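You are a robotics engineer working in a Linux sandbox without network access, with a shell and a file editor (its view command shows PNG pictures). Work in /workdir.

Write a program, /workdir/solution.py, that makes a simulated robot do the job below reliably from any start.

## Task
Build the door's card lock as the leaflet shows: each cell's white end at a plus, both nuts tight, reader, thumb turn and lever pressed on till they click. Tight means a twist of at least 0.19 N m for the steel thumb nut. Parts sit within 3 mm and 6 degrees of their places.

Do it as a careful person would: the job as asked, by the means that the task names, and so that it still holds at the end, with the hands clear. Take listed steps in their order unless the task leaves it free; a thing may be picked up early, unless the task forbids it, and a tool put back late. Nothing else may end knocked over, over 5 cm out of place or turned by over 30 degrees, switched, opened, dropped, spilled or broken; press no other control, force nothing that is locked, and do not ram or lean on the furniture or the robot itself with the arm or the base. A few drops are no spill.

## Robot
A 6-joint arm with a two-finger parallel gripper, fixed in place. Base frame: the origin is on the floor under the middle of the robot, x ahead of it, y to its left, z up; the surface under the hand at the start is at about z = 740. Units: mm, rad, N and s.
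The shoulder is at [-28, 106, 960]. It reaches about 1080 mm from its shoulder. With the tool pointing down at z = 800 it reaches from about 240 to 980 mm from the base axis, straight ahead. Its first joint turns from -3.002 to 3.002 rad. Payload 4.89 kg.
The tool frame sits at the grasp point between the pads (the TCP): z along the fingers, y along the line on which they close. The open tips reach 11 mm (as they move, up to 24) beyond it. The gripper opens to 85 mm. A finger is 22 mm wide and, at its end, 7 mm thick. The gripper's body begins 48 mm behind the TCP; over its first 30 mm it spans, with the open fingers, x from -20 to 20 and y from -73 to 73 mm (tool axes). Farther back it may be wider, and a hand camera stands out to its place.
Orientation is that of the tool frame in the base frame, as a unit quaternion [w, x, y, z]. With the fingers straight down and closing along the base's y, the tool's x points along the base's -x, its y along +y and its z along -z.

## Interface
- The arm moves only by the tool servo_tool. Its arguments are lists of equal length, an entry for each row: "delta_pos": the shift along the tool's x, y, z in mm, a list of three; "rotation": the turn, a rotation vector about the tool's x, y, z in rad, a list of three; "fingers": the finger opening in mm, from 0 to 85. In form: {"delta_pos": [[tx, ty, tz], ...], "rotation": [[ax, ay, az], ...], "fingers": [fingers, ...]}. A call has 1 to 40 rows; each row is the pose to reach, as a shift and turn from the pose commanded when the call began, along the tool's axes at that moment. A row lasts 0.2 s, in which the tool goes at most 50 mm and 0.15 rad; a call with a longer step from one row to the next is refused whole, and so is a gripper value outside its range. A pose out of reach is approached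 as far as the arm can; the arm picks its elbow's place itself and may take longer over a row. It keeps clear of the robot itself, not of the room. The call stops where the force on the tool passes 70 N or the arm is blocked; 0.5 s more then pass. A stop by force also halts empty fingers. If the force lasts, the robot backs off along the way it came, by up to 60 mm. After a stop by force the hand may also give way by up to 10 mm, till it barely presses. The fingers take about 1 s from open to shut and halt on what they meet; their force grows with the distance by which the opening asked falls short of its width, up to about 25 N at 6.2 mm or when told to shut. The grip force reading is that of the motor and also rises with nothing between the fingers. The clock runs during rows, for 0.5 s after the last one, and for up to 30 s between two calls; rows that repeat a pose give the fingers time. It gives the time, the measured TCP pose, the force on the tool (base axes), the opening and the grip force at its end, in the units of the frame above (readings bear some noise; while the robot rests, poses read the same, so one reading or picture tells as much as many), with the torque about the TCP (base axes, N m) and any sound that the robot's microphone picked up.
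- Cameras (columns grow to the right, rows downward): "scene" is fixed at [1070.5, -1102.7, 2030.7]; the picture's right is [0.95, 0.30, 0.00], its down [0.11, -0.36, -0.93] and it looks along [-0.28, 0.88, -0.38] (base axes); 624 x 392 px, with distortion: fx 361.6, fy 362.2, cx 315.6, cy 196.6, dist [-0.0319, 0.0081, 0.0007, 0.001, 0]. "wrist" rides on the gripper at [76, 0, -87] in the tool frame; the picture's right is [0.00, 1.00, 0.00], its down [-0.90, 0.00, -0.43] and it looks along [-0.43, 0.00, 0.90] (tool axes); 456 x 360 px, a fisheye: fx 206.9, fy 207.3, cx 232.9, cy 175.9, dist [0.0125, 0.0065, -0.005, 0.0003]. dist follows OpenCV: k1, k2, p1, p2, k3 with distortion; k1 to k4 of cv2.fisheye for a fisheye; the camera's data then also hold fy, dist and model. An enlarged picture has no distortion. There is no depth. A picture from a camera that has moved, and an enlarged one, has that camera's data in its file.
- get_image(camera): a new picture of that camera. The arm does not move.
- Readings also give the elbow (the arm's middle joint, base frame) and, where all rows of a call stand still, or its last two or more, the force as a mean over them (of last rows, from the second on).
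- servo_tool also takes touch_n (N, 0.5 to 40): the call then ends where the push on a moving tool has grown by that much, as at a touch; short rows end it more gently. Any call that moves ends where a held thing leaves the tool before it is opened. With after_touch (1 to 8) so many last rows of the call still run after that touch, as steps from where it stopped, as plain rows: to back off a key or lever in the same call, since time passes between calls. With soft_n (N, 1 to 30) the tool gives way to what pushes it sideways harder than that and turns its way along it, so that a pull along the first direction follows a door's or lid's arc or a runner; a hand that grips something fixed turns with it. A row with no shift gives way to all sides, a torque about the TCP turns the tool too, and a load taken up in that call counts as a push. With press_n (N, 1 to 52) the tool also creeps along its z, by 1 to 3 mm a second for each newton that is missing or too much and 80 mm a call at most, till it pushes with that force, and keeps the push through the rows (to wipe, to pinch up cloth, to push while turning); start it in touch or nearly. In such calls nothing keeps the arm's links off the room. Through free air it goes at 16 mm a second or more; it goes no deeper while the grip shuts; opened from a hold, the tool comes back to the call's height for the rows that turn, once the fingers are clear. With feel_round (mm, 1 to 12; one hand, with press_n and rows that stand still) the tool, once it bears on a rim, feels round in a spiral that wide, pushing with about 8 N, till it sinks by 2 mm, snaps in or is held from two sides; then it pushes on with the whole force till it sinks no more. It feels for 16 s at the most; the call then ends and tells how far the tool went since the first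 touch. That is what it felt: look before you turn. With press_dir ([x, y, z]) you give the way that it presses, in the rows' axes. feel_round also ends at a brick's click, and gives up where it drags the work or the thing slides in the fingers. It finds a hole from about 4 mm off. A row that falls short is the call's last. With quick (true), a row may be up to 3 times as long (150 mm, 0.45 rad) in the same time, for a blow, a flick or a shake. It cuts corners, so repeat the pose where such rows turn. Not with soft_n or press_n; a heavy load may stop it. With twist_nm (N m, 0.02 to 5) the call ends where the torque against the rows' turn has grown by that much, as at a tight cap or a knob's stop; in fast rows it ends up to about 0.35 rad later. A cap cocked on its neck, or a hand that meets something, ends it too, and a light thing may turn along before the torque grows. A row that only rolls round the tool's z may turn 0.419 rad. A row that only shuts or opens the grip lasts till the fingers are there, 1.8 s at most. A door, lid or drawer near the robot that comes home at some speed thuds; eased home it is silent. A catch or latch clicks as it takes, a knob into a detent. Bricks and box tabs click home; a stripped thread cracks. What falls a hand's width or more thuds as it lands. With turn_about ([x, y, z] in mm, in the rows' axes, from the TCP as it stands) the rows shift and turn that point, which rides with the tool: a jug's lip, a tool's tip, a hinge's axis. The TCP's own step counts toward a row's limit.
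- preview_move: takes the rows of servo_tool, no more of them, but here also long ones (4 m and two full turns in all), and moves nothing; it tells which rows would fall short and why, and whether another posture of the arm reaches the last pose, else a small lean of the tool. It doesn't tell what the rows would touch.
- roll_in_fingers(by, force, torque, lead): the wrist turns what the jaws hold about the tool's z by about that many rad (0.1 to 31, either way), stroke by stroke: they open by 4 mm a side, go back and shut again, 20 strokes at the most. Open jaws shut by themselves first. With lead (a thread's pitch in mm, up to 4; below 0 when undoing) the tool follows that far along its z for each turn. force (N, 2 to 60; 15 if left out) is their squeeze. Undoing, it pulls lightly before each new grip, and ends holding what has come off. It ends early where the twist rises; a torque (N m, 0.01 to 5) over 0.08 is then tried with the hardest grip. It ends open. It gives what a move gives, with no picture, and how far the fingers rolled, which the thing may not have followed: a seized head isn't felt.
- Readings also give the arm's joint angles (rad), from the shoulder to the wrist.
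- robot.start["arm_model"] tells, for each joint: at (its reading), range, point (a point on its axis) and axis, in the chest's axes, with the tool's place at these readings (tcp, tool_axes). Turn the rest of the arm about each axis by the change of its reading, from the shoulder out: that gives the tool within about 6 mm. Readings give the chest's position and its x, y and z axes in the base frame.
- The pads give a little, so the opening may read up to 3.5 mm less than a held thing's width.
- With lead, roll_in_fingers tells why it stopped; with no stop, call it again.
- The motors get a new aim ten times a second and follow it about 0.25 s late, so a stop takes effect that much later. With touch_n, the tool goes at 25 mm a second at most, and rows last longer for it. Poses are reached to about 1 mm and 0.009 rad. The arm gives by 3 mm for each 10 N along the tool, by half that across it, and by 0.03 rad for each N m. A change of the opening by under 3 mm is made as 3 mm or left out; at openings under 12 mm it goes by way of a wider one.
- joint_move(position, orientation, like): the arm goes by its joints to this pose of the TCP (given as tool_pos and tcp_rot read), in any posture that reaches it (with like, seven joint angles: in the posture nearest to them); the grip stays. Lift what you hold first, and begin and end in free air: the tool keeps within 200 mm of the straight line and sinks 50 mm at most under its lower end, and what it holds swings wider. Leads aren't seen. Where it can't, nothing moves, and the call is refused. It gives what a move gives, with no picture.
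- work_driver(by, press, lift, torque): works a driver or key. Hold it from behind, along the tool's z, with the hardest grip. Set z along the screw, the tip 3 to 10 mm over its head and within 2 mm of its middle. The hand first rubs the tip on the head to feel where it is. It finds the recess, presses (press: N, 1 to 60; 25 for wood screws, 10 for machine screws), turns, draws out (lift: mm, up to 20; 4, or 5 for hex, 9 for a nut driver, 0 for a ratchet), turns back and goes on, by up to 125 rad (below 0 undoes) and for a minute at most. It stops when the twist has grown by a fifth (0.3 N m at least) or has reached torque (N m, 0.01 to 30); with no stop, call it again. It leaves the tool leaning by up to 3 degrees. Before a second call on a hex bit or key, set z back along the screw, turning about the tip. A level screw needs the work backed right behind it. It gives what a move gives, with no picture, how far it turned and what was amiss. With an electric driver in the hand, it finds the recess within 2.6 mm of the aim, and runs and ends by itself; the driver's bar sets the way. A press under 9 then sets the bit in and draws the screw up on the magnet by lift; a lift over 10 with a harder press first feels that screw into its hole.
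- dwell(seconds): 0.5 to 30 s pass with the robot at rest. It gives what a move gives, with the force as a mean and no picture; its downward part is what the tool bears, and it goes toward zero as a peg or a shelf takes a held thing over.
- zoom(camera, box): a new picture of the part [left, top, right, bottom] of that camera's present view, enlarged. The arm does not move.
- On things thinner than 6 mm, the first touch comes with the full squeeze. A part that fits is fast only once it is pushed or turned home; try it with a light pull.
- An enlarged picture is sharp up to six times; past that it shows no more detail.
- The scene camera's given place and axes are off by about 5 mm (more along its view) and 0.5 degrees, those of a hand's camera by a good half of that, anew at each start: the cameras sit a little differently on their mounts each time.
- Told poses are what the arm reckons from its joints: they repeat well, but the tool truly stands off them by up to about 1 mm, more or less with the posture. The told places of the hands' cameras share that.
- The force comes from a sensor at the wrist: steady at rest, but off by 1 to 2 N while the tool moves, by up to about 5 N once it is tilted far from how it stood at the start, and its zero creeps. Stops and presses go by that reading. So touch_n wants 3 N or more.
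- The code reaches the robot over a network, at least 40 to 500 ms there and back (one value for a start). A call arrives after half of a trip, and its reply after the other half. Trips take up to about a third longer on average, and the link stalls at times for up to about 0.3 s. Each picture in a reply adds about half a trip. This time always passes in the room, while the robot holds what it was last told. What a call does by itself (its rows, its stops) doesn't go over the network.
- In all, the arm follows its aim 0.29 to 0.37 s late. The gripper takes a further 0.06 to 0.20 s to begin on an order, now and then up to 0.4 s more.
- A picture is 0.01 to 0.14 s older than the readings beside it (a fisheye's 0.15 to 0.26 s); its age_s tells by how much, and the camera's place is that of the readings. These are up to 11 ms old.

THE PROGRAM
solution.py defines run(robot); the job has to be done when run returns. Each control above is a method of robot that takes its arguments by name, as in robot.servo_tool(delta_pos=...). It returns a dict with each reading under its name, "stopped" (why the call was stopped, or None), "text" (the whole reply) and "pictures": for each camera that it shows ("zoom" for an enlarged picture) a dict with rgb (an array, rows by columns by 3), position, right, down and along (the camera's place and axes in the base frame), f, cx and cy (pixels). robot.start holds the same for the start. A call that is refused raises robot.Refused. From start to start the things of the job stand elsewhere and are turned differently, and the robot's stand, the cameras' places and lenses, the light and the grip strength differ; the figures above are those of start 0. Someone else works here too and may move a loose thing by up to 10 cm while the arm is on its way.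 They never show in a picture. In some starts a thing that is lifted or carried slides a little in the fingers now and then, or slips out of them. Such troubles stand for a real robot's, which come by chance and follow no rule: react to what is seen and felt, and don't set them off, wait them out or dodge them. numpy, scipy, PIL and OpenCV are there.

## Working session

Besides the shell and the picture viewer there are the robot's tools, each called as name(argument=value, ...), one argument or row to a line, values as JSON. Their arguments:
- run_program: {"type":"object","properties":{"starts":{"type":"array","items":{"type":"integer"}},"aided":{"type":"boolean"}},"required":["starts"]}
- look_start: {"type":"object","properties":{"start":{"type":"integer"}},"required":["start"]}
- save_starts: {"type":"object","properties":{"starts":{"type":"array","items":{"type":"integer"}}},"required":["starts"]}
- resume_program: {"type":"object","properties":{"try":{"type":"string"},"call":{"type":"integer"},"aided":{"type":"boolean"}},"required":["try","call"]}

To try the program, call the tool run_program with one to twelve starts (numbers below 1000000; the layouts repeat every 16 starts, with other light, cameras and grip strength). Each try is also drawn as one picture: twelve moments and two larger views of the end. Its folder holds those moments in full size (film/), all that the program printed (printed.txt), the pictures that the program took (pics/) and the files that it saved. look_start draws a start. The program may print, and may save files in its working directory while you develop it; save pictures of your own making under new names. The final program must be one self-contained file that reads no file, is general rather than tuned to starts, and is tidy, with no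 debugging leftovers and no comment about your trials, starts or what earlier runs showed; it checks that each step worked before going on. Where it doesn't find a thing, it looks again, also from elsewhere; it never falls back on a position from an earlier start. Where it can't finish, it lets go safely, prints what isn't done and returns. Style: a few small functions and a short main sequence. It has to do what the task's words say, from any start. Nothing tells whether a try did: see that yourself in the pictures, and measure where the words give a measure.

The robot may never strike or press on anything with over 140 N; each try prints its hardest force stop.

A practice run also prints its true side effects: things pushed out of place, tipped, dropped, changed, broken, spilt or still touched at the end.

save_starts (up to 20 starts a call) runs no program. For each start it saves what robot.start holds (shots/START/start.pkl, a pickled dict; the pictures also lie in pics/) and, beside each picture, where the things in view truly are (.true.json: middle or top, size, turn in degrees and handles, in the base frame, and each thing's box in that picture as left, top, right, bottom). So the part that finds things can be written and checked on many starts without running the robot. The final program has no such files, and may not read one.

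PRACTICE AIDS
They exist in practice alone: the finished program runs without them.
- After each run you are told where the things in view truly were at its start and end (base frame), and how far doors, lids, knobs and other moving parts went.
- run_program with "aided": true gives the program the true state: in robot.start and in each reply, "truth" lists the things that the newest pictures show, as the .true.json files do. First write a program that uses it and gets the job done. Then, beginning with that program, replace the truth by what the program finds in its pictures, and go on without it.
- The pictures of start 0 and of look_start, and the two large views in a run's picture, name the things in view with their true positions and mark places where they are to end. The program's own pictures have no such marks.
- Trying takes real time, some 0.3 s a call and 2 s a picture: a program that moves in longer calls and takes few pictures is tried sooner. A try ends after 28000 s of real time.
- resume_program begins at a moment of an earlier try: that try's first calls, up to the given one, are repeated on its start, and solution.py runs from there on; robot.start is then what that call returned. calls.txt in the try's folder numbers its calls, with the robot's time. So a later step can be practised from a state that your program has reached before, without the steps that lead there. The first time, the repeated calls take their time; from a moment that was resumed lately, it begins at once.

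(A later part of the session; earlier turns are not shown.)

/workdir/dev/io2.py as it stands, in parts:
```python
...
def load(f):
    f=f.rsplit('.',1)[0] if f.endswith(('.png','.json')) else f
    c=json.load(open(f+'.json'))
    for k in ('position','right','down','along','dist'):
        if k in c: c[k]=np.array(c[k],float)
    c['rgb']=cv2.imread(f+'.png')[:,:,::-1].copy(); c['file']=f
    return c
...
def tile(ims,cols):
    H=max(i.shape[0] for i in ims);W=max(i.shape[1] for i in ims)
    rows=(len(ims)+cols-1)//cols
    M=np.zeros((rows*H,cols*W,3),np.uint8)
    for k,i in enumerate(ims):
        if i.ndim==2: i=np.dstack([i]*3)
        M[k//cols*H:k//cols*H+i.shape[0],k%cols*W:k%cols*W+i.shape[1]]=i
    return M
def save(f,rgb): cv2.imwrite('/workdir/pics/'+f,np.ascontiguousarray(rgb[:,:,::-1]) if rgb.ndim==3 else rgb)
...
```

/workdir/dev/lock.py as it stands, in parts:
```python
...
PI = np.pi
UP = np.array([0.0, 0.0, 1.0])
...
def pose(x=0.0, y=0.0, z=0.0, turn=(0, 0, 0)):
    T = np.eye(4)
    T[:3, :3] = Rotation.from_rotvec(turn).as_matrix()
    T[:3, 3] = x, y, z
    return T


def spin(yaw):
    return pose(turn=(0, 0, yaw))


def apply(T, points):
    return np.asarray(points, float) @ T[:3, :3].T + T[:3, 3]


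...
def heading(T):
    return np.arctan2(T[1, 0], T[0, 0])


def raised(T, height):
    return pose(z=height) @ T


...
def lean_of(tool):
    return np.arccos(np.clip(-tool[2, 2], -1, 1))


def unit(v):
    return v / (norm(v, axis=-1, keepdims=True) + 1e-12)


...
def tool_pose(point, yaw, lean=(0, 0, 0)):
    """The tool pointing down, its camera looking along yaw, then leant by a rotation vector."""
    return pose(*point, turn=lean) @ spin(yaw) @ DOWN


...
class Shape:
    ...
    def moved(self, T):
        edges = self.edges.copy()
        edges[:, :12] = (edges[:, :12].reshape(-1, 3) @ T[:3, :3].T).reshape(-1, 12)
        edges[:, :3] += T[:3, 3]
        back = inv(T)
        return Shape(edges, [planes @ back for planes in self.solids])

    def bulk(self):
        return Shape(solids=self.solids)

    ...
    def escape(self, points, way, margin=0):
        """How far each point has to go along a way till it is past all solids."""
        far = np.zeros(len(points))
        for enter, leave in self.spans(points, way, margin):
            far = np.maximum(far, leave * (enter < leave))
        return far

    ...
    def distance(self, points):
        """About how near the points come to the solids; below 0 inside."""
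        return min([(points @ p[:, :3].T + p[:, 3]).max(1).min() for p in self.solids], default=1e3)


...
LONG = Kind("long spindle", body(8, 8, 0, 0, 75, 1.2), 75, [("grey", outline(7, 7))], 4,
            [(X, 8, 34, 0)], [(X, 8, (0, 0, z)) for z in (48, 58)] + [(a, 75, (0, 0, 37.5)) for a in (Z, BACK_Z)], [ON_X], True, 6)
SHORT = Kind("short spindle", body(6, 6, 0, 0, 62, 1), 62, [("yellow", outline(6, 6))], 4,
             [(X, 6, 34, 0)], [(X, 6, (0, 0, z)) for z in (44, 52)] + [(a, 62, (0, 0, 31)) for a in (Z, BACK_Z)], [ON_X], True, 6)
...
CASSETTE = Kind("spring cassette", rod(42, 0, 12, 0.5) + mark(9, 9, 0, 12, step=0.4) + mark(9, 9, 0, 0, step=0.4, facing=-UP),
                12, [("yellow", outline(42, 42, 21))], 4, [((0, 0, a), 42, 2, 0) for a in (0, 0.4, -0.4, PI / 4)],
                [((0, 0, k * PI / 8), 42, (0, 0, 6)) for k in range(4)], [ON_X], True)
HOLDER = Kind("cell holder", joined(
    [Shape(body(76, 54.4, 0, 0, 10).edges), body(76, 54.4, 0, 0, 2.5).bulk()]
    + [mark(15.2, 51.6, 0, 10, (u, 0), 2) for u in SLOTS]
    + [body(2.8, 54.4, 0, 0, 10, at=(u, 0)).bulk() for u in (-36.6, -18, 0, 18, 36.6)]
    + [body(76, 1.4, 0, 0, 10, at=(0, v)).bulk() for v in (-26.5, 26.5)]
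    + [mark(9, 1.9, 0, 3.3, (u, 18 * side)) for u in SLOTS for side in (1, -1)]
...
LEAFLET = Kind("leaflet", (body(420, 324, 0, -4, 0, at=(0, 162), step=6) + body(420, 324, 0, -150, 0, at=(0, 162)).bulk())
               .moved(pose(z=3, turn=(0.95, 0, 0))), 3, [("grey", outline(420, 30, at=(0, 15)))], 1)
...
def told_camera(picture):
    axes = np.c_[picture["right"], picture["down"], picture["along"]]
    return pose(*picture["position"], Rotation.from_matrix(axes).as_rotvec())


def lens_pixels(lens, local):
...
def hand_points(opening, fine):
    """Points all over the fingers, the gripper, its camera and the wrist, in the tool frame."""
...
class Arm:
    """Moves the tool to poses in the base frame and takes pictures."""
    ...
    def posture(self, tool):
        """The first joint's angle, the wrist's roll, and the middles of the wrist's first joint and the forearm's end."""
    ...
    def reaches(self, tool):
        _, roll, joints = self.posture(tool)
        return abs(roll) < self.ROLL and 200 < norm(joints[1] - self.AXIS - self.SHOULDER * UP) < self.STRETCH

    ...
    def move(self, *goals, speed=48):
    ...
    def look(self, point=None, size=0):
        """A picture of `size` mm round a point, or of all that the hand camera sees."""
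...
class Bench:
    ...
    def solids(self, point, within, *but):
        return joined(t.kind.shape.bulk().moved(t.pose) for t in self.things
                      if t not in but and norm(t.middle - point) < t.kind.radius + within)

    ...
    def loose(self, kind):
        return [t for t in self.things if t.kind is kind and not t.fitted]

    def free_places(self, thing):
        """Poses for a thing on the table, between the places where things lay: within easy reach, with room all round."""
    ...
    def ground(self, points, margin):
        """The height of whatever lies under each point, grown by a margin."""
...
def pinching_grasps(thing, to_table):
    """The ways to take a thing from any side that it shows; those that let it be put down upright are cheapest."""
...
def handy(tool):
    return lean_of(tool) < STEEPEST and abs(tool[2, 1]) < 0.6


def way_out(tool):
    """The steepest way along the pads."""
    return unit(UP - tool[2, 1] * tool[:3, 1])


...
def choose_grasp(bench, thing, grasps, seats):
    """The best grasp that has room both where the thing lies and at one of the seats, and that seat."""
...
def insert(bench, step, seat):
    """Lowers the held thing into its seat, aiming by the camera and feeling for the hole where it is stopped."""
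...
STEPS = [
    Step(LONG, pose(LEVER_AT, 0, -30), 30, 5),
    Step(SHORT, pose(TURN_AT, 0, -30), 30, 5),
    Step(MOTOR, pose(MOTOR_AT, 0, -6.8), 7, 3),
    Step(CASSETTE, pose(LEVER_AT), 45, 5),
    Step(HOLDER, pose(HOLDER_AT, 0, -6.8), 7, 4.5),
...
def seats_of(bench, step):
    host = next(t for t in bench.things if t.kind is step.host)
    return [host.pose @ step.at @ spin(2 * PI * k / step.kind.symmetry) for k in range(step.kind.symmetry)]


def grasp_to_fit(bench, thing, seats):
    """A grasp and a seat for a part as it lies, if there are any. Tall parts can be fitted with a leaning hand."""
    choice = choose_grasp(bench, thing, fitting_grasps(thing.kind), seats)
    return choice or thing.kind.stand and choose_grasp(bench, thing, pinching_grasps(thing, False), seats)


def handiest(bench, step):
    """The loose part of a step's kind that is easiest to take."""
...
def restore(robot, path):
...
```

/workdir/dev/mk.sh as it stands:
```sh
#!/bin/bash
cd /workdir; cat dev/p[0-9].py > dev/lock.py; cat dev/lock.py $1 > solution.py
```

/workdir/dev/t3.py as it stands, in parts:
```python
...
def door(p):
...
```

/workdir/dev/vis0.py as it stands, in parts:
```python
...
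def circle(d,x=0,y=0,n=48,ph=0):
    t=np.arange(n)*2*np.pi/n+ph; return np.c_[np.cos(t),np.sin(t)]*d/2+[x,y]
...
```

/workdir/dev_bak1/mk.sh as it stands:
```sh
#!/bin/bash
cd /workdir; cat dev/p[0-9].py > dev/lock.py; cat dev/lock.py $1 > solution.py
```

View /workdir/start0/pics/000_scene.png

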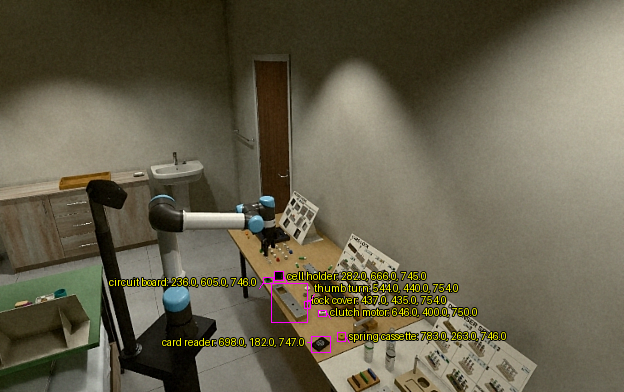

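```bash
cd /workdir && cat > dev/t18.py <<'EOF'
import sys,time,glob; sys.path.insert(0,'/workdir/dev')
from lock import *
import lock, collections
lock.log=lambda *a:None
np.set_printoptions(precision=2,suppress=True,linewidth=200)
class R: start={}; Refused=Exception
def why(bench, thing, T, grasp):
    arm, tool, hand = bench.arm, T @ grasp.tool, hand_points(grasp.width + 5, 3)
    if not handy(tool): return 'handy',0
    if not arm.reaches(tool): return 'reach',0
    if not arm.reaches(raised(tool, 100)): return 'reach100',0
    points, joints = apply(tool, hand), arm.posture(tool)[2]
    if points[:, 2].min() < bench.table + 0.5: return 'table',points[:,2].min()-bench.table
    if (bench.ground(joints, 60) > joints[:, 2]).any(): return 'joints',(joints[:,2]-bench.ground(joints,60)).min()
    if thing.kind.shape.escape(apply(grasp.tool, hand), way_out(tool) @ T[:3, :3]).any(): return 'self',0
    d=[(t.kind.shape.bulk().moved(t.pose).distance(points),t.kind.name) for t in bench.things if t is not thing]
    d=min(d)
    return ('hit '+d[1] if d[0]<0.5 else 'ok'), d[0]
for run in sys.argv[1:]:
    b,_=restore(R,f'/workdir/runs/{run}/cp_0.pkl')
    for st in STEPS:
        th=handiest(b,st); seats=seats_of(b,st)
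        c=grasp_to_fit(b,th,seats)
        if not c:
            G=pinching_grasps(th,True)
            c2=choose_grasp(b,th,G,b.free_places(th))
            if not c2:
                print(run,st.kind.name,'door',apply(inv(b.door.pose),th.middle),'yaw',np.degrees(heading(inv(b.door.pose)@th.pose)),'r',norm((th.middle-Arm.AXIS)[:2]),'base',th.middle, 'free',len(b.free_places(th)))
                print('  leaflet',[(apply(inv(b.door.pose),t.pose[:3,3]),np.degrees(heading(inv(b.door.pose)@t.pose))) for t in b.things if t.kind is LEAFLET], 'door heading',np.degrees(heading(b.door.pose)))
                W=collections.defaultdict(list)
                for g in G:
                    k,v=why(b,th,th.pose,g); W[g.width,k].append(v)
                for k,v in sorted(W.items()): print('    ',k,len(v),round(max(v),1))
                c=(None,seats[0])
            else:
                th.pose=c2[1]; c=grasp_to_fit(b,th,seats) or (None,seats[0])
        th.pose,th.fitted=c[1],True
EOF
export OMP_NUM_THREADS=1; time python dev/t18.py 023_start0 023_start4 023_start5 024_start7
```

```text
023_start0 cell door [-205.77    8.8   -43.27] yaw 155.82116504008255 r 857.7672389579692 base [501.52 735.41 746.85] free 48
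  leaflet [(array([ 55.57, 107.27, -49.98]), np.float64(3.545653583633743))] door heading -45.1150817349164
     (14, 'hit cell') 1 -5.9
     (14, 'hit cell rest') 37 0.2
     (14, 'hit door') 51 -1.5
     (14, 'reach') 196 0
     (14, 'reach100') 20 0
     (14, 'table') 271 0.3
     (50.2, 'hit door') 26 -10.5
     (50.2, 'joints') 1 -27.7
     (50.2, 'reach') 72 0
     (50.2, 'reach100') 8 0
     (50.2, 'table') 97 -0.3
023_start4 cell door [-226.55  -31.9   -45.14] yaw -159.5083501138178 r 810.5312392784388 base [493.08 685.13 744.49] free 48
  leaflet [(array([ -3.2 , 112.9 , -50.06]), np.float64(-0.033730251969588246))] door heading -44.99045718936915
     (14, 'hit cell') 3 -2.7
     (14, 'hit cell rest') 39 -1.2
     (14, 'hit door') 3 -16.1
     (14, 'table') 567 0.4
     (50.2, 'reach') 81 0
     (50.2, 'reach100') 4 0
     (50.2, 'table') 119 -0.3
023_start5 spring cassette door [326.24 121.43 -43.91] yaw 53.325652409039485 r 1014.3057133255792 base [991.49 401.44 745.69] free 48
  leaflet [(array([ -1.35,  94.05, -50.  ]), np.float64(-2.2131963544009854))] door heading -45.08056210727568
     (42, 'hit lever') 6 -3.3
     (42, 'hit spindle block') 6 -5.1
     (42, 'joints') 10 -26.3
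     (42, 'reach') 1452 0
     (42, 'reach100') 4 0
     (42, 'table') 154 0.3
023_start5 cell holder door [-280.53  145.77  -45.03] yaw 119.22738670664938 r 995.1221502001242 base [580.27 848.28 744.68] free 48
  leaflet [(array([ -1.35,  94.05, -50.  ]), np.float64(-2.2131963544009854))] door heading -45.08056210727568
     (54.4, 'hit leaflet') 17 -2.2
     (54.4, 'joints') 6 -4.9
     (54.4, 'reach') 400 0
     (54.4, 'reach100') 8 0
     (54.4, 'table') 181 0.3
     (76, 'reach') 612 0
024_start7 thumb turn door [350.13 -99.52 -36.13] yaw 25.26949689704784 r 709.4073227654524 base [ 616.23 -440.31  753.9 ] free 48
  leaflet [(array([ -3.53, 112.28, -50.  ]), np.float64(0.002059506666481266))] door heading -89.95331059608229
     (10, 'hit lever') 8 -5.5
     (10, 'hit neighbours') 6 -6.1
     (10, 'hit spindle block') 37 -5.1
     (10, 'joints') 25 -32.5
     (10, 'self') 106 0
     (10, 'table') 22 -0.7
     (24, 'hit lever') 25 0.2
     (24, 'hit neighbours') 6 -6.1
     (24, 'hit spindle block') 17 0.4
     (24, 'joints') 6 -61.0
     (24, 'table') 150 0.4
     (32, 'hit neighbours') 30 -8.1
     (32, 'hit spindle block') 92 -6.5
     (32, 'reach') 66 0
     (32, 'reach100') 5 0
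     (32, 'table') 11 -1.5
real	1m6.228s
user	1m5.623s
sys	0m0.576s
```

```bash
cd /workdir && ls shots | head -40; ls shots/0 shots/0/pics; ls runs/023_start0 runs/023_start0/pics | head -60; cat dev/t16.py; cat dev/io2.py; cat dev/mont.py
```

```text
0
1
10
11
12
13
14
15
2
3
4
5
6
7
8
9
shots/0:
pics
start.pkl

shots/0/pics:
000_scene.json
000_scene.png
000_scene.true.json
000_wrist.json
000_wrist.png
000_wrist.true.json
runs/023_start0:
calls.txt
cp_0.pkl
cp_1.pkl
cp_2.pkl
cp_3.pkl
cp_4.pkl
cp_5.pkl
cp_6.pkl
cp_7.pkl
cp_8.pkl
cp_end.pkl
cp_trouble192.pkl
cp_trouble196.pkl
cp_trouble200.pkl
cp_trouble204.pkl
cp_trouble208.pkl
cp_trouble212.pkl
film
film.png
log.txt
pics
printed.txt
solution.py
texts.txt

runs/023_start0/pics:
000_scene.json
000_scene.png
000_wrist.json
000_wrist.png
002_wrist.json
002_wrist.png
005_zoom.json
005_zoom.png
012_zoom.json
012_zoom.png
014_zoom.json
014_zoom.png
017_zoom.json
017_zoom.png
021_zoom.json
021_zoom.png
024_zoom.json
024_zoom.png
026_zoom.json
026_zoom.png
029_zoom.json
029_zoom.png
031_zoom.json
031_zoom.png
034_zoom.json
034_zoom.png
036_zoom.json
036_zoom.png
039_zoom.json
039_zoom.png
042_zoom.json
042_zoom.png
044_zoom.json
import sys,glob; sys.path.insert(0,'/workdir/dev')
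from lock import *
from io2 import *
class R: start={}; Refused=Exception
ims=[]
for run in sys.argv[1:]:
    b,_=restore(R,f'/workdir/runs/{run}/cp_0.pkl')
    pics=loadall(run)[7:15]
    g=2.0
    uu,vv=np.meshgrid(np.arange(-700,700,g),np.arange(380,-380,-g))
    P=apply(b.door.pose,np.c_[uu.ravel(),vv.ravel(),np.full(uu.size,-45)])
    out=np.zeros((*uu.shape,3),np.uint8); best=np.full(uu.shape,1e9)
    for p in pics:
        cam=told_camera(p); loc=apply(inv(cam),P); uv=lens_pixels(p,loc).reshape(*uu.shape,2).astype(np.float32)
        d=np.abs(uv-228).max(2); ok=(d<226)&(d<best)&(loc[:,2].reshape(uu.shape)>0)
        out[ok]=cv2.remap(p['rgb'],uv,None,cv2.INTER_LINEAR)[ok]; best[ok]=d[ok]
    Q=lambda u,v:(int((u+700)/g),int((380-v)/g))
    for u in (-480,480): cv2.line(out,Q(u,380),Q(u,-380),(255,0,0))
    ax=apply(inv(b.door.pose),[60,0,790]); cv2.circle(out,Q(*ax[:2]),int(915/g),(0,0,255))
    cv2.putText(out,run,(3,14),0,0.5,(255,255,0),1); ims.append(out)
save('mosaic.png',tile(ims,2))
import json,glob,cv2,numpy as np
def load(f):
    f=f.rsplit('.',1)[0] if f.endswith(('.png','.json')) else f
    c=json.load(open(f+'.json'))
    for k in ('position','right','down','along','dist'):
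        if k in c: c[k]=np.array(c[k],float)
    c['rgb']=cv2.imread(f+'.png')[:,:,::-1].copy(); c['file']=f
    return c
def loadall(run,kind='zoom'):
    return [load(f) for f in sorted(glob.glob(f'/workdir/runs/{run}/pics/*_{kind}.png'),key=lambda s:int(s.split('/')[-1].split('_')[0]))]
def tile(ims,cols):
    H=max(i.shape[0] for i in ims);W=max(i.shape[1] for i in ims)
    rows=(len(ims)+cols-1)//cols
    M=np.zeros((rows*H,cols*W,3),np.uint8)
    for k,i in enumerate(ims):
        if i.ndim==2: i=np.dstack([i]*3)
        M[k//cols*H:k//cols*H+i.shape[0],k%cols*W:k%cols*W+i.shape[1]]=i
    return M
def save(f,rgb): cv2.imwrite('/workdir/pics/'+f,np.ascontiguousarray(rgb[:,:,::-1]) if rgb.ndim==3 else rgb)
def draw(view,shape,T,k=2,im=None,col=(255,0,0)):
    from lock import inv,apply
    if im is None: im=cv2.resize(view.rgb.astype(np.uint8),None,fx=k,fy=k,interpolation=cv2.INTER_CUBIC)
    to=inv(view.camera)@T
    e=shape.seen_from(inv(to)[:3,3]); uv=view.pixels(apply(to,e[:,:3]))
    for x,y in (uv+.5)*k-.5:
        if 0<=x<im.shape[1]-1 and 0<=y<im.shape[0]-1: im[int(round(y)),int(round(x))]=col
    return im
import sys,cv2,numpy as np
# mont.py out scale cols rot files...
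out,sc,cols,rot=sys.argv[1],float(sys.argv[2]),int(sys.argv[3]),int(sys.argv[4])
ims=[]
for f in sys.argv[5:]:
    im=cv2.imread(f)
    if rot: im=im[::-1,::-1]
    im=cv2.resize(im,None,fx=sc,fy=sc,interpolation=cv2.INTER_CUBIC if sc>1 else cv2.INTER_AREA)
    cv2.putText(im,f.split('/')[-1][:-4],(3,14),0,0.5,(0,255,255),1)
    ims.append(im)
H=max(i.shape[0] for i in ims);W=max(i.shape[1] for i in ims)
rows=(len(ims)+cols-1)//cols
M=np.zeros((rows*H,cols*W,3),np.uint8)
for k,i in enumerate(ims): M[k//cols*H:k//cols*H+i.shape[0],k%cols*W:k%cols*W+i.shape[1]]=i
cv2.imwrite(out,M)
```

```bash
cd /workdir && export OMP_NUM_THREADS=1; python dev/t16.py 023_start0 023_start4 023_start5 024_start7; python - <<'EOF'
import json,numpy as np
for s in range(16):
    T={}
    for c in ('scene','wrist'):
        d=json.load(open(f'/workdir/shots/{s}/pics/000_{c}.true.json'))
        d=d if isinstance(d,list) else d.get('things',d)
        for t in d: T[t['name']]=t
    if s==0: print(list(T.values())[0])
    print(s,len(T),[(k,int(np.hypot(t['centre'][0]-60,t['centre'][1]))) for k,t in T.items() if 'centre' in t and np.hypot(t['centre'][0]-60,t['centre'][1])>880])
EOF
```

```text
{'name': 'long spindle', 'centre': [839.0, 435.0, 783.0], 'size': [8.0, 8.0, 75.0], 'yaw': -40.0, 'tilt': 0, 'foot_top_z': [746.0, 821.0], 'box': [239, 286, 242, 301]}
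0 12 [('long spindle', 892), ('short spindle', 908)]
1 9 [('spring cassette', 968), ('green cell', 1052)]
2 14 [('clutch motor', 999)]
3 15 [('lever handle', 910)]
4 12 [('long spindle', 910), ('green cell', 900), ('lever handle', 907)]
5 14 [('spring cassette', 1015), ('cell holder', 996), ('lever handle', 881)]
6 15 []
7 12 []
8 13 []
9 12 [('long spindle', 899), ('clutch motor', 885), ('lever handle', 889)]
10 11 []
11 13 [('long spindle', 907), ('lever handle', 910)]
12 12 [('long spindle', 936), ('lever handle', 926)]
13 11 []
14 12 [('green cell', 945)]
15 12 []
```

View /workdir/pics/mosaic.png

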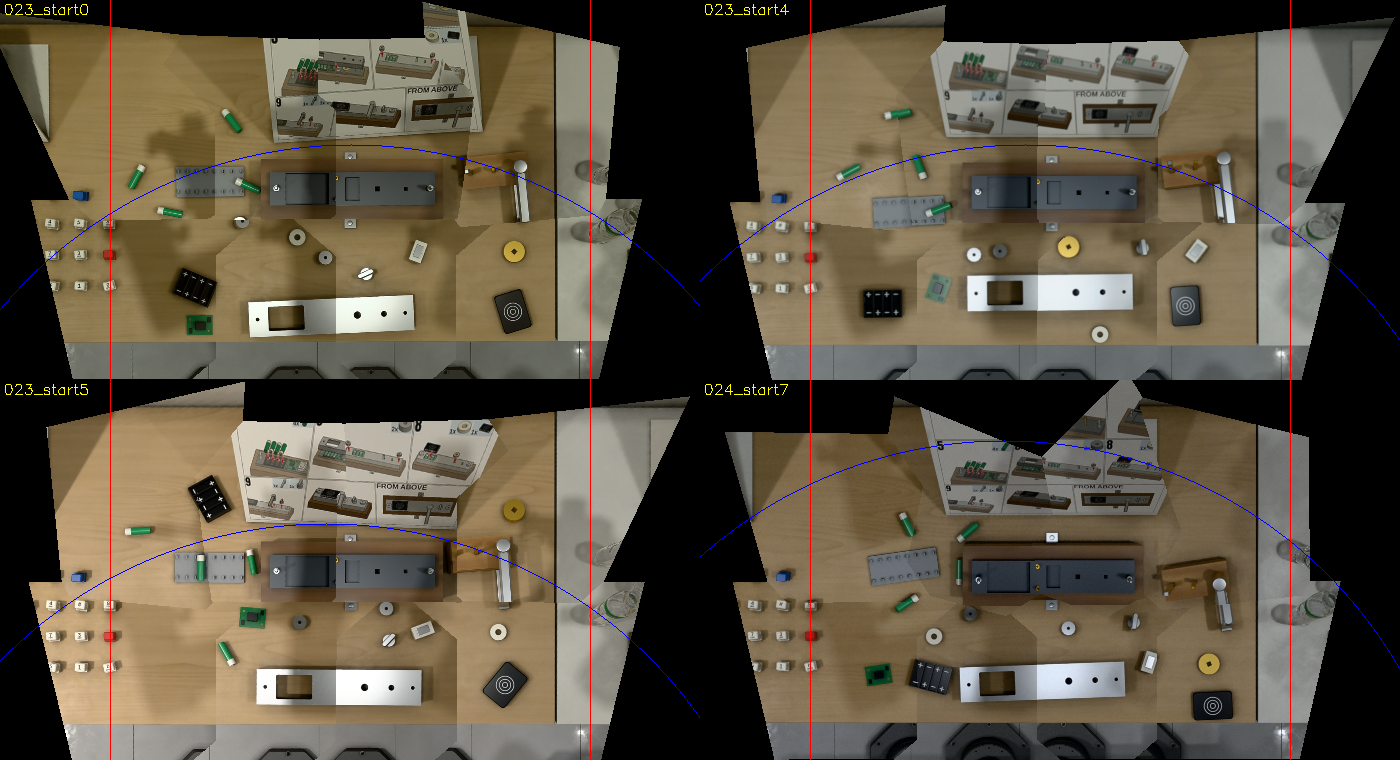

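```bash
cd /workdir && cat > dev/t19.py <<'EOF'
exec(open('/workdir/dev/t18.py').read().split('for run in')[0])
b,_=restore(R,f'/workdir/runs/023_start5/cp_0.pkl')
for k in (LONG,SHORT): b.things.remove(b.loose(k)[0])
for kind in (CASSETTE,HOLDER):
    th=b.loose(kind)[0]
    for g in pinching_grasps(th,True):
        k,v=why(b,th,th.pose,g)
        if k.startswith(('hit','joints','ok','reach100')):
            tool=th.pose@g.tool; hand=hand_points(g.width+5,3); pts=apply(tool,hand)
            S=b.solids(tool[:3,3],220,th); d=np.min([(pts@p[:,:3].T+p[:,3]).max(1) for p in S.solids],0)
            j=b.arm.posture(tool)[2]
            print(kind.name,k,round(v,1),'lean %.2f roll %.2f'%(lean_of(tool),b.arm.posture(tool)[1]),'at',hand[d.argmin()],'%.1f'%d.min(),'low %.1f'%(pts[:,2].min()-b.table),'joints',apply(inv(b.door.pose),j).round().tolist(), 'stretch %.0f'%norm(j[1]-Arm.AXIS-960*UP))
EOF
export OMP_NUM_THREADS=1; python dev/t19.py; python - <<'EOF'
import json,numpy as np
for s in (0,4):
    for c in ('scene','wrist'):
        d=json.load(open(f'/workdir/shots/{s}/pics/000_{c}.true.json'))
        d=d if isinstance(d,list) else d.get('things',d)
        for t in d:
            if 'cell' in t['name']: print(s,t)
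EOF
```

```text
spring cassette hit spindle block -14.4 lean 0.79 roll 0.11 at [100.    28.   -85.67] -14.4 low 1.7 joints [[186.0, -85.0, 77.0], [305.0, -147.0, 77.0]] stretch 767
spring cassette hit spindle block -11.9 lean 0.65 roll 0.12 at [100.  28. -66.] -11.9 low 2.8 joints [[198.0, -71.0, 108.0], [316.0, -134.0, 108.0]] stretch 780
spring cassette hit lever -8.1 lean 0.52 roll 0.13 at [ 52. -28. -66.] -8.1 low 2.9 joints [[212.0, -54.0, 137.0], [330.0, -117.0, 137.0]] stretch 800
spring cassette hit spindle block -13.1 lean 0.79 roll -0.23 at [ 84.  28. -66.] -13.1 low 1.7 joints [[244.0, -113.0, 78.0], [357.0, -185.0, 78.0]] stretch 760
spring cassette hit lever -7.0 lean 0.65 roll -0.25 at [ 52.     9.33 -66.  ] -7.0 low 2.8 joints [[246.0, -95.0, 110.0], [360.0, -166.0, 110.0]] stretch 775
spring cassette hit spindle block -5.1 lean 0.52 roll -0.26 at [100.    -9.33 -66.  ] -5.1 low 2.9 joints [[251.0, -73.0, 138.0], [365.0, -143.0, 138.0]] stretch 795
spring cassette reach100 0 lean 0.39 roll -0.27 at [ 52.     9.33 -66.  ] -7.5 low -3.4 joints [[252.0, -63.0, 157.0], [367.0, -132.0, 157.0]] stretch 805
spring cassette reach100 0 lean 0.39 roll 2.87 at [-50.   0. -78.] 0.7 low -3.4 joints [[252.0, -63.0, 157.0], [367.0, -132.0, 157.0]] stretch 805
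spring cassette hit lever -3.3 lean 0.52 roll 2.88 at [-50.   0. -78.] -3.3 low 2.9 joints [[251.0, -73.0, 138.0], [365.0, -143.0, 138.0]] stretch 795
spring cassette hit lever -6.0 lean 0.65 roll 2.89 at [-50.   0. -78.] -6.0 low 2.8 joints [[246.0, -95.0, 110.0], [360.0, -166.0, 110.0]] stretch 775
spring cassette joints -121.0 lean 0.79 roll -0.61 at [ 21.    33.89 -78.  ] -6.7 low 1.7 joints [[304.0, -121.0, 89.0], [411.0, -201.0, 89.0]] stretch 776
spring cassette joints -90.0 lean 0.65 roll -0.65 at [ 52.  28. -66.] 0.3 low 2.8 joints [[298.0, -101.0, 120.0], [407.0, -178.0, 120.0]] stretch 790
spring cassette reach100 0 lean 0.52 roll -0.67 at [ 52.  28. -66.] -0.1 low -4.8 joints [[293.0, -82.0, 140.0], [404.0, -157.0, 140.0]] stretch 804
spring cassette reach100 0 lean 0.52 roll 2.47 at [-50. -50. -78.] 1.8 low -4.8 joints [[293.0, -82.0, 140.0], [404.0, -157.0, 140.0]] stretch 804
spring cassette joints -90.0 lean 0.65 roll 2.50 at [-50. -50. -78.] 1.7 low 2.8 joints [[298.0, -101.0, 120.0], [407.0, -178.0, 120.0]] stretch 790
spring cassette joints -121.0 lean 0.79 roll 2.53 at [-21.   -33.89 -78.  ] -6.7 low 2.7 joints [[304.0, -121.0, 89.0], [411.0, -201.0, 89.0]] stretch 776
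spring cassette joints -155.2 lean 0.92 roll 2.58 at [-10.5  -33.89 -78.  ] -7.0 low 2.7 joints [[310.0, -137.0, 55.0], [417.0, -219.0, 55.0]] stretch 769
spring cassette joints -192.2 lean 1.05 roll 2.65 at [  0.   -33.89 -78.  ] -7.4 low 2.8 joints [[318.0, -149.0, 18.0], [423.0, -232.0, 18.0]] stretch 769
spring cassette joints -194.4 lean 1.05 roll 2.65 at [-50. -50. -78.] -7.8 low 0.8 joints [[318.0, -145.0, 16.0], [423.0, -229.0, 16.0]] stretch 772
spring cassette hit lever -5.2 lean 0.65 roll -2.64 at [-21.    56.48 -68.  ] -5.2 low 2.8 joints [[161.0, -34.0, 115.0], [283.0, -89.0, 115.0]] stretch 806
spring cassette hit lever -8.0 lean 0.79 roll -2.67 at [-21.    56.48 -58.  ] -8.0 low 2.7 joints [[142.0, -42.0, 84.0], [265.0, -95.0, 84.0]] stretch 796
spring cassette joints -26.3 lean 0.92 roll -2.71 at [-21.    56.48 -58.  ] -8.0 low 2.7 joints [[126.0, -46.0, 50.0], [250.0, -97.0, 50.0]] stretch 792
spring cassette joints -62.7 lean 1.05 roll -2.77 at [-50.  25. -78.] -11.2 low 2.8 joints [[114.0, -47.0, 13.0], [239.0, -96.0, 13.0]] stretch 795
spring cassette joints -64.7 lean 1.05 roll -2.78 at [-50.  25. -78.] -13.2 low 0.8 joints [[117.0, -45.0, 11.0], [241.0, -95.0, 11.0]] stretch 798
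spring cassette hit spindle block -14.4 lean 0.79 roll 0.47 at [100.    -9.33 -85.67] -14.4 low 1.7 joints [[142.0, -42.0, 84.0], [265.0, -95.0, 84.0]] stretch 796
spring cassette hit spindle block -11.9 lean 0.65 roll 0.51 at [100. -28. -66.] -11.9 low 2.8 joints [[161.0, -34.0, 115.0], [283.0, -89.0, 115.0]] stretch 806
cell holder hit leaflet -5.0 lean 0.65 roll -0.39 at [  0.   -69.34 -48.  ] -5.0 low 2.4 joints [[-204.0, -69.0, 110.0], [-70.0, -65.0, 110.0]] stretch 760
cell holder hit leaflet -4.8 lean 0.52 roll -0.41 at [ 10.5  -69.34 -48.  ] -4.8 low 2.5 joints [[-217.0, -50.0, 138.0], [-83.0, -44.0, 138.0]] stretch 780
cell holder reach100 0 lean 0.39 roll -0.42 at [ 21.   -69.34 -48.  ] -3.3 low 2.7 joints [[-230.0, -27.0, 163.0], [-96.0, -19.0, 163.0]] stretch 804
cell holder reach100 0 lean 0.39 roll -0.42 at [ 21.   -69.34 -48.  ] -6.6 low -1.0 joints [[-231.0, -26.0, 160.0], [-97.0, -18.0, 160.0]] stretch 806
cell holder reach100 0 lean 0.39 roll 2.72 at [-21.    69.34 -48.  ] -3.3 low 2.7 joints [[-230.0, -27.0, 163.0], [-96.0, -19.0, 163.0]] stretch 804
cell holder reach100 0 lean 0.39 roll 2.72 at [-21.    69.34 -48.  ] -6.6 low -1.0 joints [[-231.0, -26.0, 160.0], [-97.0, -18.0, 160.0]] stretch 806
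cell holder hit leaflet -4.8 lean 0.52 roll 2.73 at [-10.5   69.34 -48.  ] -4.8 low 2.5 joints [[-217.0, -50.0, 138.0], [-83.0, -44.0, 138.0]] stretch 780
cell holder hit leaflet -5.0 lean 0.65 roll 2.75 at [  0.    69.34 -48.  ] -5.0 low 2.4 joints [[-204.0, -69.0, 110.0], [-70.0, -65.0, 110.0]] stretch 760
cell holder hit leaflet -5.7 lean 0.79 roll 2.78 at [-15.    63.7  -40.85] -5.7 low 2.3 joints [[-193.0, -84.0, 79.0], [-59.0, -82.0, 79.0]] stretch 746
cell holder joints -5.1 lean 0.92 roll 2.81 at [-15.    63.7  -40.85] -6.3 low 2.3 joints [[-183.0, -95.0, 45.0], [-49.0, -95.0, 45.0]] stretch 737
cell holder joints -40.8 lean 1.05 roll 2.86 at [-15.    63.7  -40.85] -7.8 low 2.3 joints [[-174.0, -102.0, 9.0], [-40.0, -103.0, 9.0]] stretch 736
cell holder hit leaflet -5.9 lean 0.65 roll -0.38 at [ 21.   -69.34 -58.  ] -5.9 low 2.4 joints [[-214.0, -49.0, 110.0], [-80.0, -44.0, 110.0]] stretch 781
cell holder hit leaflet -2.2 lean 0.52 roll -0.40 at [ 21.   -69.34 -58.  ] -2.2 low 2.5 joints [[-227.0, -30.0, 138.0], [-93.0, -23.0, 138.0]] stretch 801
cell holder hit leaflet -2.2 lean 0.52 roll 2.74 at [-21.    69.34 -58.  ] -2.2 low 2.5 joints [[-227.0, -30.0, 138.0], [-93.0, -23.0, 138.0]] stretch 801
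cell holder hit leaflet -5.9 lean 0.65 roll 2.76 at [-21.    69.34 -58.  ] -5.9 low 2.4 joints [[-214.0, -49.0, 110.0], [-80.0, -44.0, 110.0]] stretch 781
cell holder hit leaflet -7.4 lean 0.79 roll 2.79 at [-21.    69.34 -58.  ] -7.4 low 2.3 joints [[-203.0, -65.0, 78.0], [-69.0, -61.0, 78.0]] stretch 767
cell holder joints -18.5 lean 0.92 roll 2.82 at [-21.    69.34 -58.  ] -8.7 low 2.3 joints [[-192.0, -76.0, 45.0], [-58.0, -74.0, 45.0]] stretch 759
cell holder joints -54.2 lean 1.05 roll 2.87 at [-21.    69.34 -58.  ] -11.1 low 2.3 joints [[-184.0, -82.0, 9.0], [-50.0, -82.0, 9.0]] stretch 757
cell holder hit leaflet -8.4 lean 0.65 roll -0.40 at [ 15.   -63.7  -16.85] -8.4 low 2.4 joints [[-195.0, -88.0, 110.0], [-61.0, -86.0, 110.0]] stretch 739
cell holder hit leaflet -6.8 lean 0.52 roll -0.42 at [ 15.   -63.7  -16.85] -6.8 low 2.5 joints [[-207.0, -69.0, 139.0], [-73.0, -64.0, 139.0]] stretch 758
cell holder hit leaflet -6.5 lean 0.39 roll -0.43 at [ 15.   -63.7  -24.85] -6.5 low 2.7 joints [[-220.0, -47.0, 163.0], [-87.0, -40.0, 163.0]] stretch 783
cell holder reach100 0 lean 0.26 roll -0.43 at [ 15.   -63.7  -16.85] -7.1 low 0.7 joints [[-231.0, -29.0, 182.0], [-97.0, -21.0, 182.0]] stretch 803
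cell holder reach100 0 lean 0.26 roll -0.43 at [ 15.   -63.7  -24.85] -7.3 low -3.1 joints [[-231.0, -28.0, 178.0], [-98.0, -20.0, 179.0]] stretch 804
cell holder reach100 0 lean 0.26 roll 2.71 at [-15.    63.7  -16.85] -7.1 low 0.7 joints [[-231.0, -29.0, 182.0], [-97.0, -21.0, 182.0]] stretch 803
cell holder reach100 0 lean 0.26 roll 2.71 at [-15.    63.7  -24.85] -7.3 low -3.1 joints [[-231.0, -28.0, 178.0], [-98.0, -20.0, 179.0]] stretch 804
cell holder hit leaflet -6.5 lean 0.39 roll 2.71 at [-15.    63.7  -24.85] -6.5 low 2.7 joints [[-220.0, -47.0, 163.0], [-87.0, -40.0, 163.0]] stretch 783
cell holder hit leaflet -6.8 lean 0.52 roll 2.72 at [-15.    63.7  -16.85] -6.8 low 2.5 joints [[-207.0, -69.0, 139.0], [-73.0, -64.0, 139.0]] stretch 758
cell holder hit leaflet -8.4 lean 0.65 roll 2.74 at [-15.    63.7  -16.85] -8.4 low 2.4 joints [[-195.0, -88.0, 110.0], [-61.0, -86.0, 110.0]] stretch 739
cell holder hit leaflet -9.9 lean 0.79 roll 2.77 at [-15.    63.7  -16.85] -9.9 low 2.3 joints [[-183.0, -103.0, 79.0], [-49.0, -103.0, 79.0]] stretch 724
cell holder joints -4.9 lean 0.92 roll 2.80 at [-15.    63.7  -16.85] -11.1 low 2.3 joints [[-173.0, -115.0, 45.0], [-39.0, -116.0, 45.0]] stretch 716
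cell holder joints -14.5 lean 1.05 roll 2.85 at [-15.    63.7  -16.85] -12.0 low 2.3 joints [[-164.0, -121.0, 9.0], [-30.0, -125.0, 9.0]] stretch 715
0 {'name': 'cell holder', 'centre': [282.0, 666.0, 745.0], 'size': [76.0, 54.0, 10.0], 'yaw': 112.0, 'tilt': 0, 'foot_top_z': [740.0, 750.0], 'box': [274, 271, 283, 280]}
0 {'name': 'green cell', 'centre': [358.0, 904.0, 747.0], 'size': [50.0, 14.0, 14.0], 'yaw': 16.0, 'tilt': 0, 'foot_top_z': [740.0, 754.0]}
0 {'name': 'green cell', 'centre': [354.0, 809.0, 747.0], 'size': [50.0, 14.0, 14.0], 'yaw': 123.0, 'tilt': 0, 'foot_top_z': [740.0, 754.0]}
0 {'name': 'green cell', 'centre': [570.0, 846.0, 747.0], 'size': [50.0, 14.0, 14.0], 'yaw': 82.0, 'tilt': 0, 'foot_top_z': [740.0, 754.0]}
0 {'name': 'green cell', 'centre': [502.0, 734.0, 750.0], 'size': [50.0, 14.0, 14.0], 'yaw': 111.0, 'tilt': 7, 'foot_top_z': [740.0, 760.0]}
0 {'name': 'cell holder', 'centre': [282.0, 666.0, 745.0], 'size': [76.0, 54.0, 10.0], 'yaw': 112.0, 'tilt': 0, 'foot_top_z': [740.0, 750.0], 'box': [331, 77, 370, 120]}
0 {'name': 'green cell', 'centre': [358.0, 904.0, 747.0], 'size': [50.0, 14.0, 14.0], 'yaw': 16.0, 'tilt': 0, 'foot_top_z': [740.0, 754.0], 'box': [411, 130, 420, 150]}
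0 {'name': 'green cell', 'centre': [354.0, 809.0, 747.0], 'size': [50.0, 14.0, 14.0], 'yaw': 123.0, 'tilt': 0, 'foot_top_z': [740.0, 754.0], 'box': [383, 127, 402, 144]}
0 {'name': 'green cell', 'centre': [570.0, 846.0, 747.0], 'size': [50.0, 14.0, 14.0], 'yaw': 82.0, 'tilt': 0, 'foot_top_z': [740.0, 754.0], 'box': [374, 206, 388, 213]}
0 {'name': 'green cell', 'centre': [502.0, 734.0, 750.0], 'size': [50.0, 14.0, 14.0], 'yaw': 111.0, 'tilt': 7, 'foot_top_z': [740.0, 760.0], 'box': [349, 185, 368, 195]}
4 {'name': 'cell holder', 'centre': [280.0, 631.0, 745.0], 'size': [76.0, 54.0, 10.0], 'yaw': 136.0, 'tilt': 0, 'foot_top_z': [740.0, 750.0], 'box': [283, 280, 299, 290]}
4 {'name': 'green cell', 'centre': [422.0, 860.0, 747.0], 'size': [50.0, 14.0, 14.0], 'yaw': 163.0, 'tilt': 0, 'foot_top_z': [740.0, 754.0]}
4 {'name': 'green cell', 'centre': [571.0, 874.0, 747.0], 'size': [50.0, 14.0, 14.0], 'yaw': 148.0, 'tilt': 0, 'foot_top_z': [740.0, 754.0]}
4 {'name': 'green cell', 'centre': [494.0, 685.0, 751.0], 'size': [50.0, 14.0, 14.0], 'yaw': 156.0, 'tilt': 9, 'foot_top_z': [743.0, 759.0]}
4 {'name': 'green cell', 'centre': [526.0, 770.0, 747.0], 'size': [50.0, 14.0, 14.0], 'yaw': -114.0, 'tilt': 0, 'foot_top_z': [740.0, 754.0]}
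4 {'name': 'cell holder', 'centre': [280.0, 631.0, 745.0], 'size': [76.0, 54.0, 10.0], 'yaw': 136.0, 'tilt': 0, 'foot_top_z': [740.0, 750.0], 'box': [412, 9, 451, 61]}
4 {'name': 'green cell', 'centre': [422.0, 860.0, 747.0], 'size': [50.0, 14.0, 14.0], 'yaw': 163.0, 'tilt': 0, 'foot_top_z': [740.0, 754.0], 'box': [460, 96, 465, 105]}
4 {'name': 'green cell', 'centre': [571.0, 874.0, 747.0], 'size': [50.0, 14.0, 14.0], 'yaw': 148.0, 'tilt': 0, 'foot_top_z': [740.0, 754.0], 'box': [454, 129, 465, 145]}
4 {'name': 'green cell', 'centre': [494.0, 685.0, 751.0], 'size': [50.0, 14.0, 14.0], 'yaw': 156.0, 'tilt': 9, 'foot_top_z': [743.0, 759.0], 'box': [432, 97, 447, 119]}
4 {'name': 'green cell', 'centre': [526.0, 770.0, 747.0], 'size': [50.0, 14.0, 14.0], 'yaw': -114.0, 'tilt': 0, 'foot_top_z': [740.0, 754.0], 'box': [445, 116, 454, 128]}
```

```bash
cd /workdir && ls runs/023_start2/film runs/024_start7/film; python -c "
import cv2
for f in ['runs/023_start2/film.png']: print(cv2.imread(f).shape)"; ls runs/*/pics/*scene* | wc -l; grep -l "zoom.*scene" runs/*/calls.txt | head
```

```text
runs/023_start2/film:
00_0s.png
01_30s.png
02_71s.png
03_127s.png
04_165s.png
05_210s.png
06_299s.png
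07_378s.png
08_473s.png
09_585s.png
10_991s.png
11_1130s.png

runs/024_start7/film:
00_0s.png
01_29s.png
02_58s.png
03_89s.png
04_151s.png
05_194s.png
06_260s.png
07_327s.png
08_405s.png
09_504s.png
10_622s.png
11_739s.png
(1000, 1280, 3)
64
```

View /workdir/runs/023_start2/film.png

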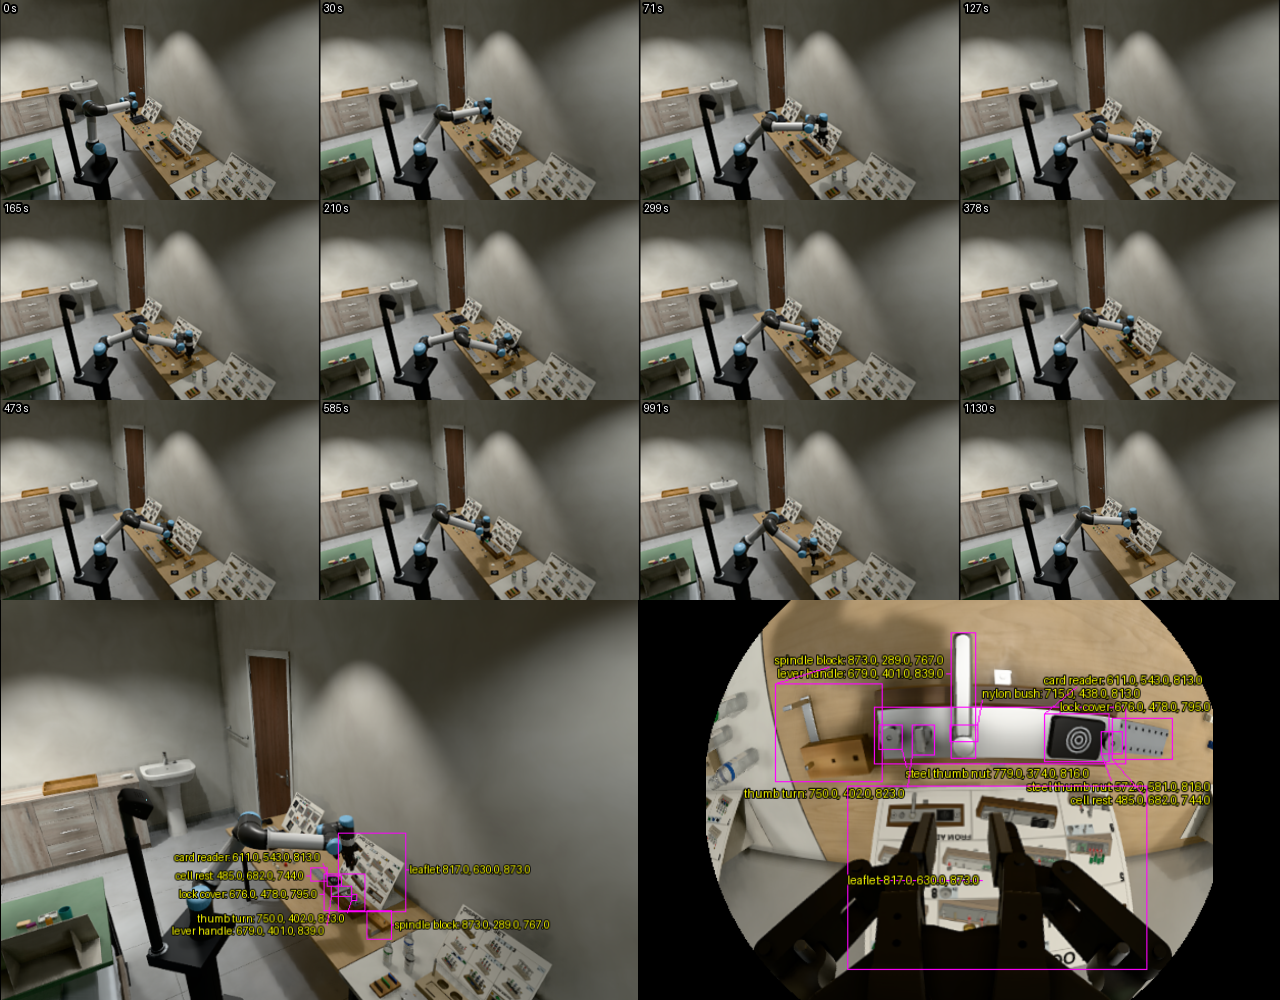

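```bash
cd /workdir && cat > dev/e8.py <<'EOF'


def run(robot):
    bench, _ = restore(robot, "/workdir/runs/023_start5/cp_0.pkl")
    arm = bench.arm
    arm.state = robot.start; arm.aim = arm.tool
    sc = robot.start["pictures"]["scene"]
    cam = told_camera(sc)
    import pickle
    out = []
    arm.opening = 60
    P = np.array([600, -250, 1300.])
    way = np.arctan2(*(P - cam[:3, 3])[1::-1])
    for yaw in (way - PI / 2, way - PI):
        T = tool_pose(P, yaw, 0.45 * np.cross(-UP, -unit((P - cam[:3, 3]) * [1, 1, 0])))
        if not arm.reaches(T): T = T @ spin(PI)
        arm.move(T)
        loc = apply(inv(cam) @ arm.tool, [[0, 0, -110]])
        c = lens_pixels(sc, loc)[0]
        p = arm.robot.zoom(camera="scene", box=[c[0] - 55, c[1] - 55, c[0] + 55, c[1] + 55])["pictures"]["zoom"]
        out.append((p, arm.tool))
    pickle.dump(out, open("hand.pkl", "wb"))
    leaf = next(t for t in bench.things if t.kind is LEAFLET)
    facing = heading(bench.door.pose) + PI / 2
    mid = leaf.pose @ pose(z=3, turn=(0.95, 0, 0))
    T = tool_pose(apply(bench.door.pose, [0, -20, 230]), facing, 0.5 * np.cross(bench.door.pose[:3, 1], UP))
    arm.move(T)
    for x, y in ((0, 162), (110, 55), (-110, 55), (100, 160), (-100, 160), (100, 260), (-100, 260)):
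        arm.look(apply(mid, [x, y, 0]), 460 if x == 0 else 210)
EOF
bash dev/mk.sh dev/e8.py
```

```text
(no output)
```

run_program(
  starts=[5],
  aided=true,
)

```text
start 5: the program ran to its end; ended at 10 s after 12 calls; force stops 0; side effects: none; picture: runs/025_start5/film.png
truly, at the start (base frame, mm): spring cassette middle [992.0, 403.0, 746.0], turned 98.0 degrees; clutch motor middle [692.0, 363.0, 750.0], turned 65.0 degrees; circuit board middle [472.0, 623.0, 746.0], turned 40.0 degrees; cell holder middle [581.0, 849.0, 745.0], turned 74.0 degrees; green cell middle [436.0, 903.0, 747.0], turned 139.0 degrees; green cell middle [385.0, 606.0, 747.0], turned -105.0 degrees; green cell middle [552.0, 701.0, 747.0], turned 56.0 degrees; lock cover middle [498.0, 404.0, 754.0], turned -45.0 degrees; nylon bush middle [799.0, 252.0, 744.0], turned -48.0 degrees; steel thumb nut middle [530.0, 549.0, 747.0], turned -90.0 degrees; card reader middle [736.0, 170.0, 747.0], turned 6.0 degrees; thumb turn middle [632.0, 395.0, 754.0], turned -89.0 degrees; lever handle middle [880.0, 323.0, 791.0], turned -41.0 degrees; zero button middle [202.0, 753.0, 751.0], turned -32.0 degrees; one button middle [163.0, 792.0, 751.0], turned -49.0 degrees; five button middle [124.0, 831.0, 751.0], turned -55.0 degrees
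truly, at the end (base frame, mm): long spindle middle [845.0, 419.0, 783.0], turned -41.0 degrees; short spindle middle [878.0, 391.0, 777.0], turned -41.0 degrees; spring cassette middle [992.0, 403.0, 746.0], turned 98.0 degrees; clutch motor middle [692.0, 363.0, 750.0], turned 65.0 degrees; circuit board middle [472.0, 623.0, 746.0], turned 40.0 degrees; cell holder middle [581.0, 849.0, 745.0], turned 74.0 degrees; green cell middle [436.0, 903.0, 747.0], turned 139.0 degrees; green cell middle [472.0, 765.0, 751.0], turned 45.0 degrees; green cell middle [385.0, 606.0, 747.0], turned -105.0 degrees; green cell middle [552.0, 701.0, 747.0], turned 56.0 degrees; lock cover middle [498.0, 404.0, 754.0], turned -45.0 degrees; nylon bush middle [799.0, 252.0, 744.0], turned -48.0 degrees; steel thumb nut middle [530.0, 549.0, 747.0], turned -90.0 degrees; steel thumb nut middle [673.0, 443.0, 747.0], turned 32.0 degrees; card reader middle [736.0, 170.0, 747.0], turned 6.0 degrees; thumb turn middle [632.0, 395.0, 754.0], turned -89.0 degrees
```

```bash
cd /workdir && cat > dev/t20.py <<'EOF'
import sys,pickle; sys.path.insert(0,'/workdir/dev')
from lock import *
from io2 import *
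ims=[]
for p,tool in pickle.load(open('/workdir/runs/025_start5/hand.pkl','rb')):
    rgb=np.uint8(255*(np.asarray(p['rgb'])/255.)**0.6)
    k=700/rgb.shape[1]
    im=cv2.resize(rgb,None,fx=k,fy=k,interpolation=cv2.INTER_CUBIC)
    uv=lens_pixels(p,apply(inv(told_camera(p))@tool,hand_points(60,7)))
    for x,y in (uv+.5)*k-.5: cv2.circle(im,(int(x),int(y)),0,(255,0,0),-1)
    ims.append(im); print(rgb.shape,p['f'],inv(tool)[:3,:3]@p['along'])
save('hand.png',tile(ims,2))
EOF
python dev/t20.py; ls runs/025_start5/pics/*.png; python dev/mont.py pics/leaf.png 1.0 3 1 $(ls runs/025_start5/pics/*zoom.png | tail -6)
```

```text
(388, 624, 3) 1333.3 [0.04865427 0.95618346 0.2887448 ]
(388, 624, 3) 1333.3 [0.04868281 0.95675703 0.28683371]
runs/025_start5/pics/000_scene.png
runs/025_start5/pics/000_wrist.png
runs/025_start5/pics/002_zoom.png
runs/025_start5/pics/004_zoom.png
runs/025_start5/pics/007_zoom.png
runs/025_start5/pics/008_zoom.png
runs/025_start5/pics/009_zoom.png
runs/025_start5/pics/010_zoom.png
runs/025_start5/pics/011_zoom.png
runs/025_start5/pics/012_zoom.png
runs/025_start5/pics/013_zoom.png
```

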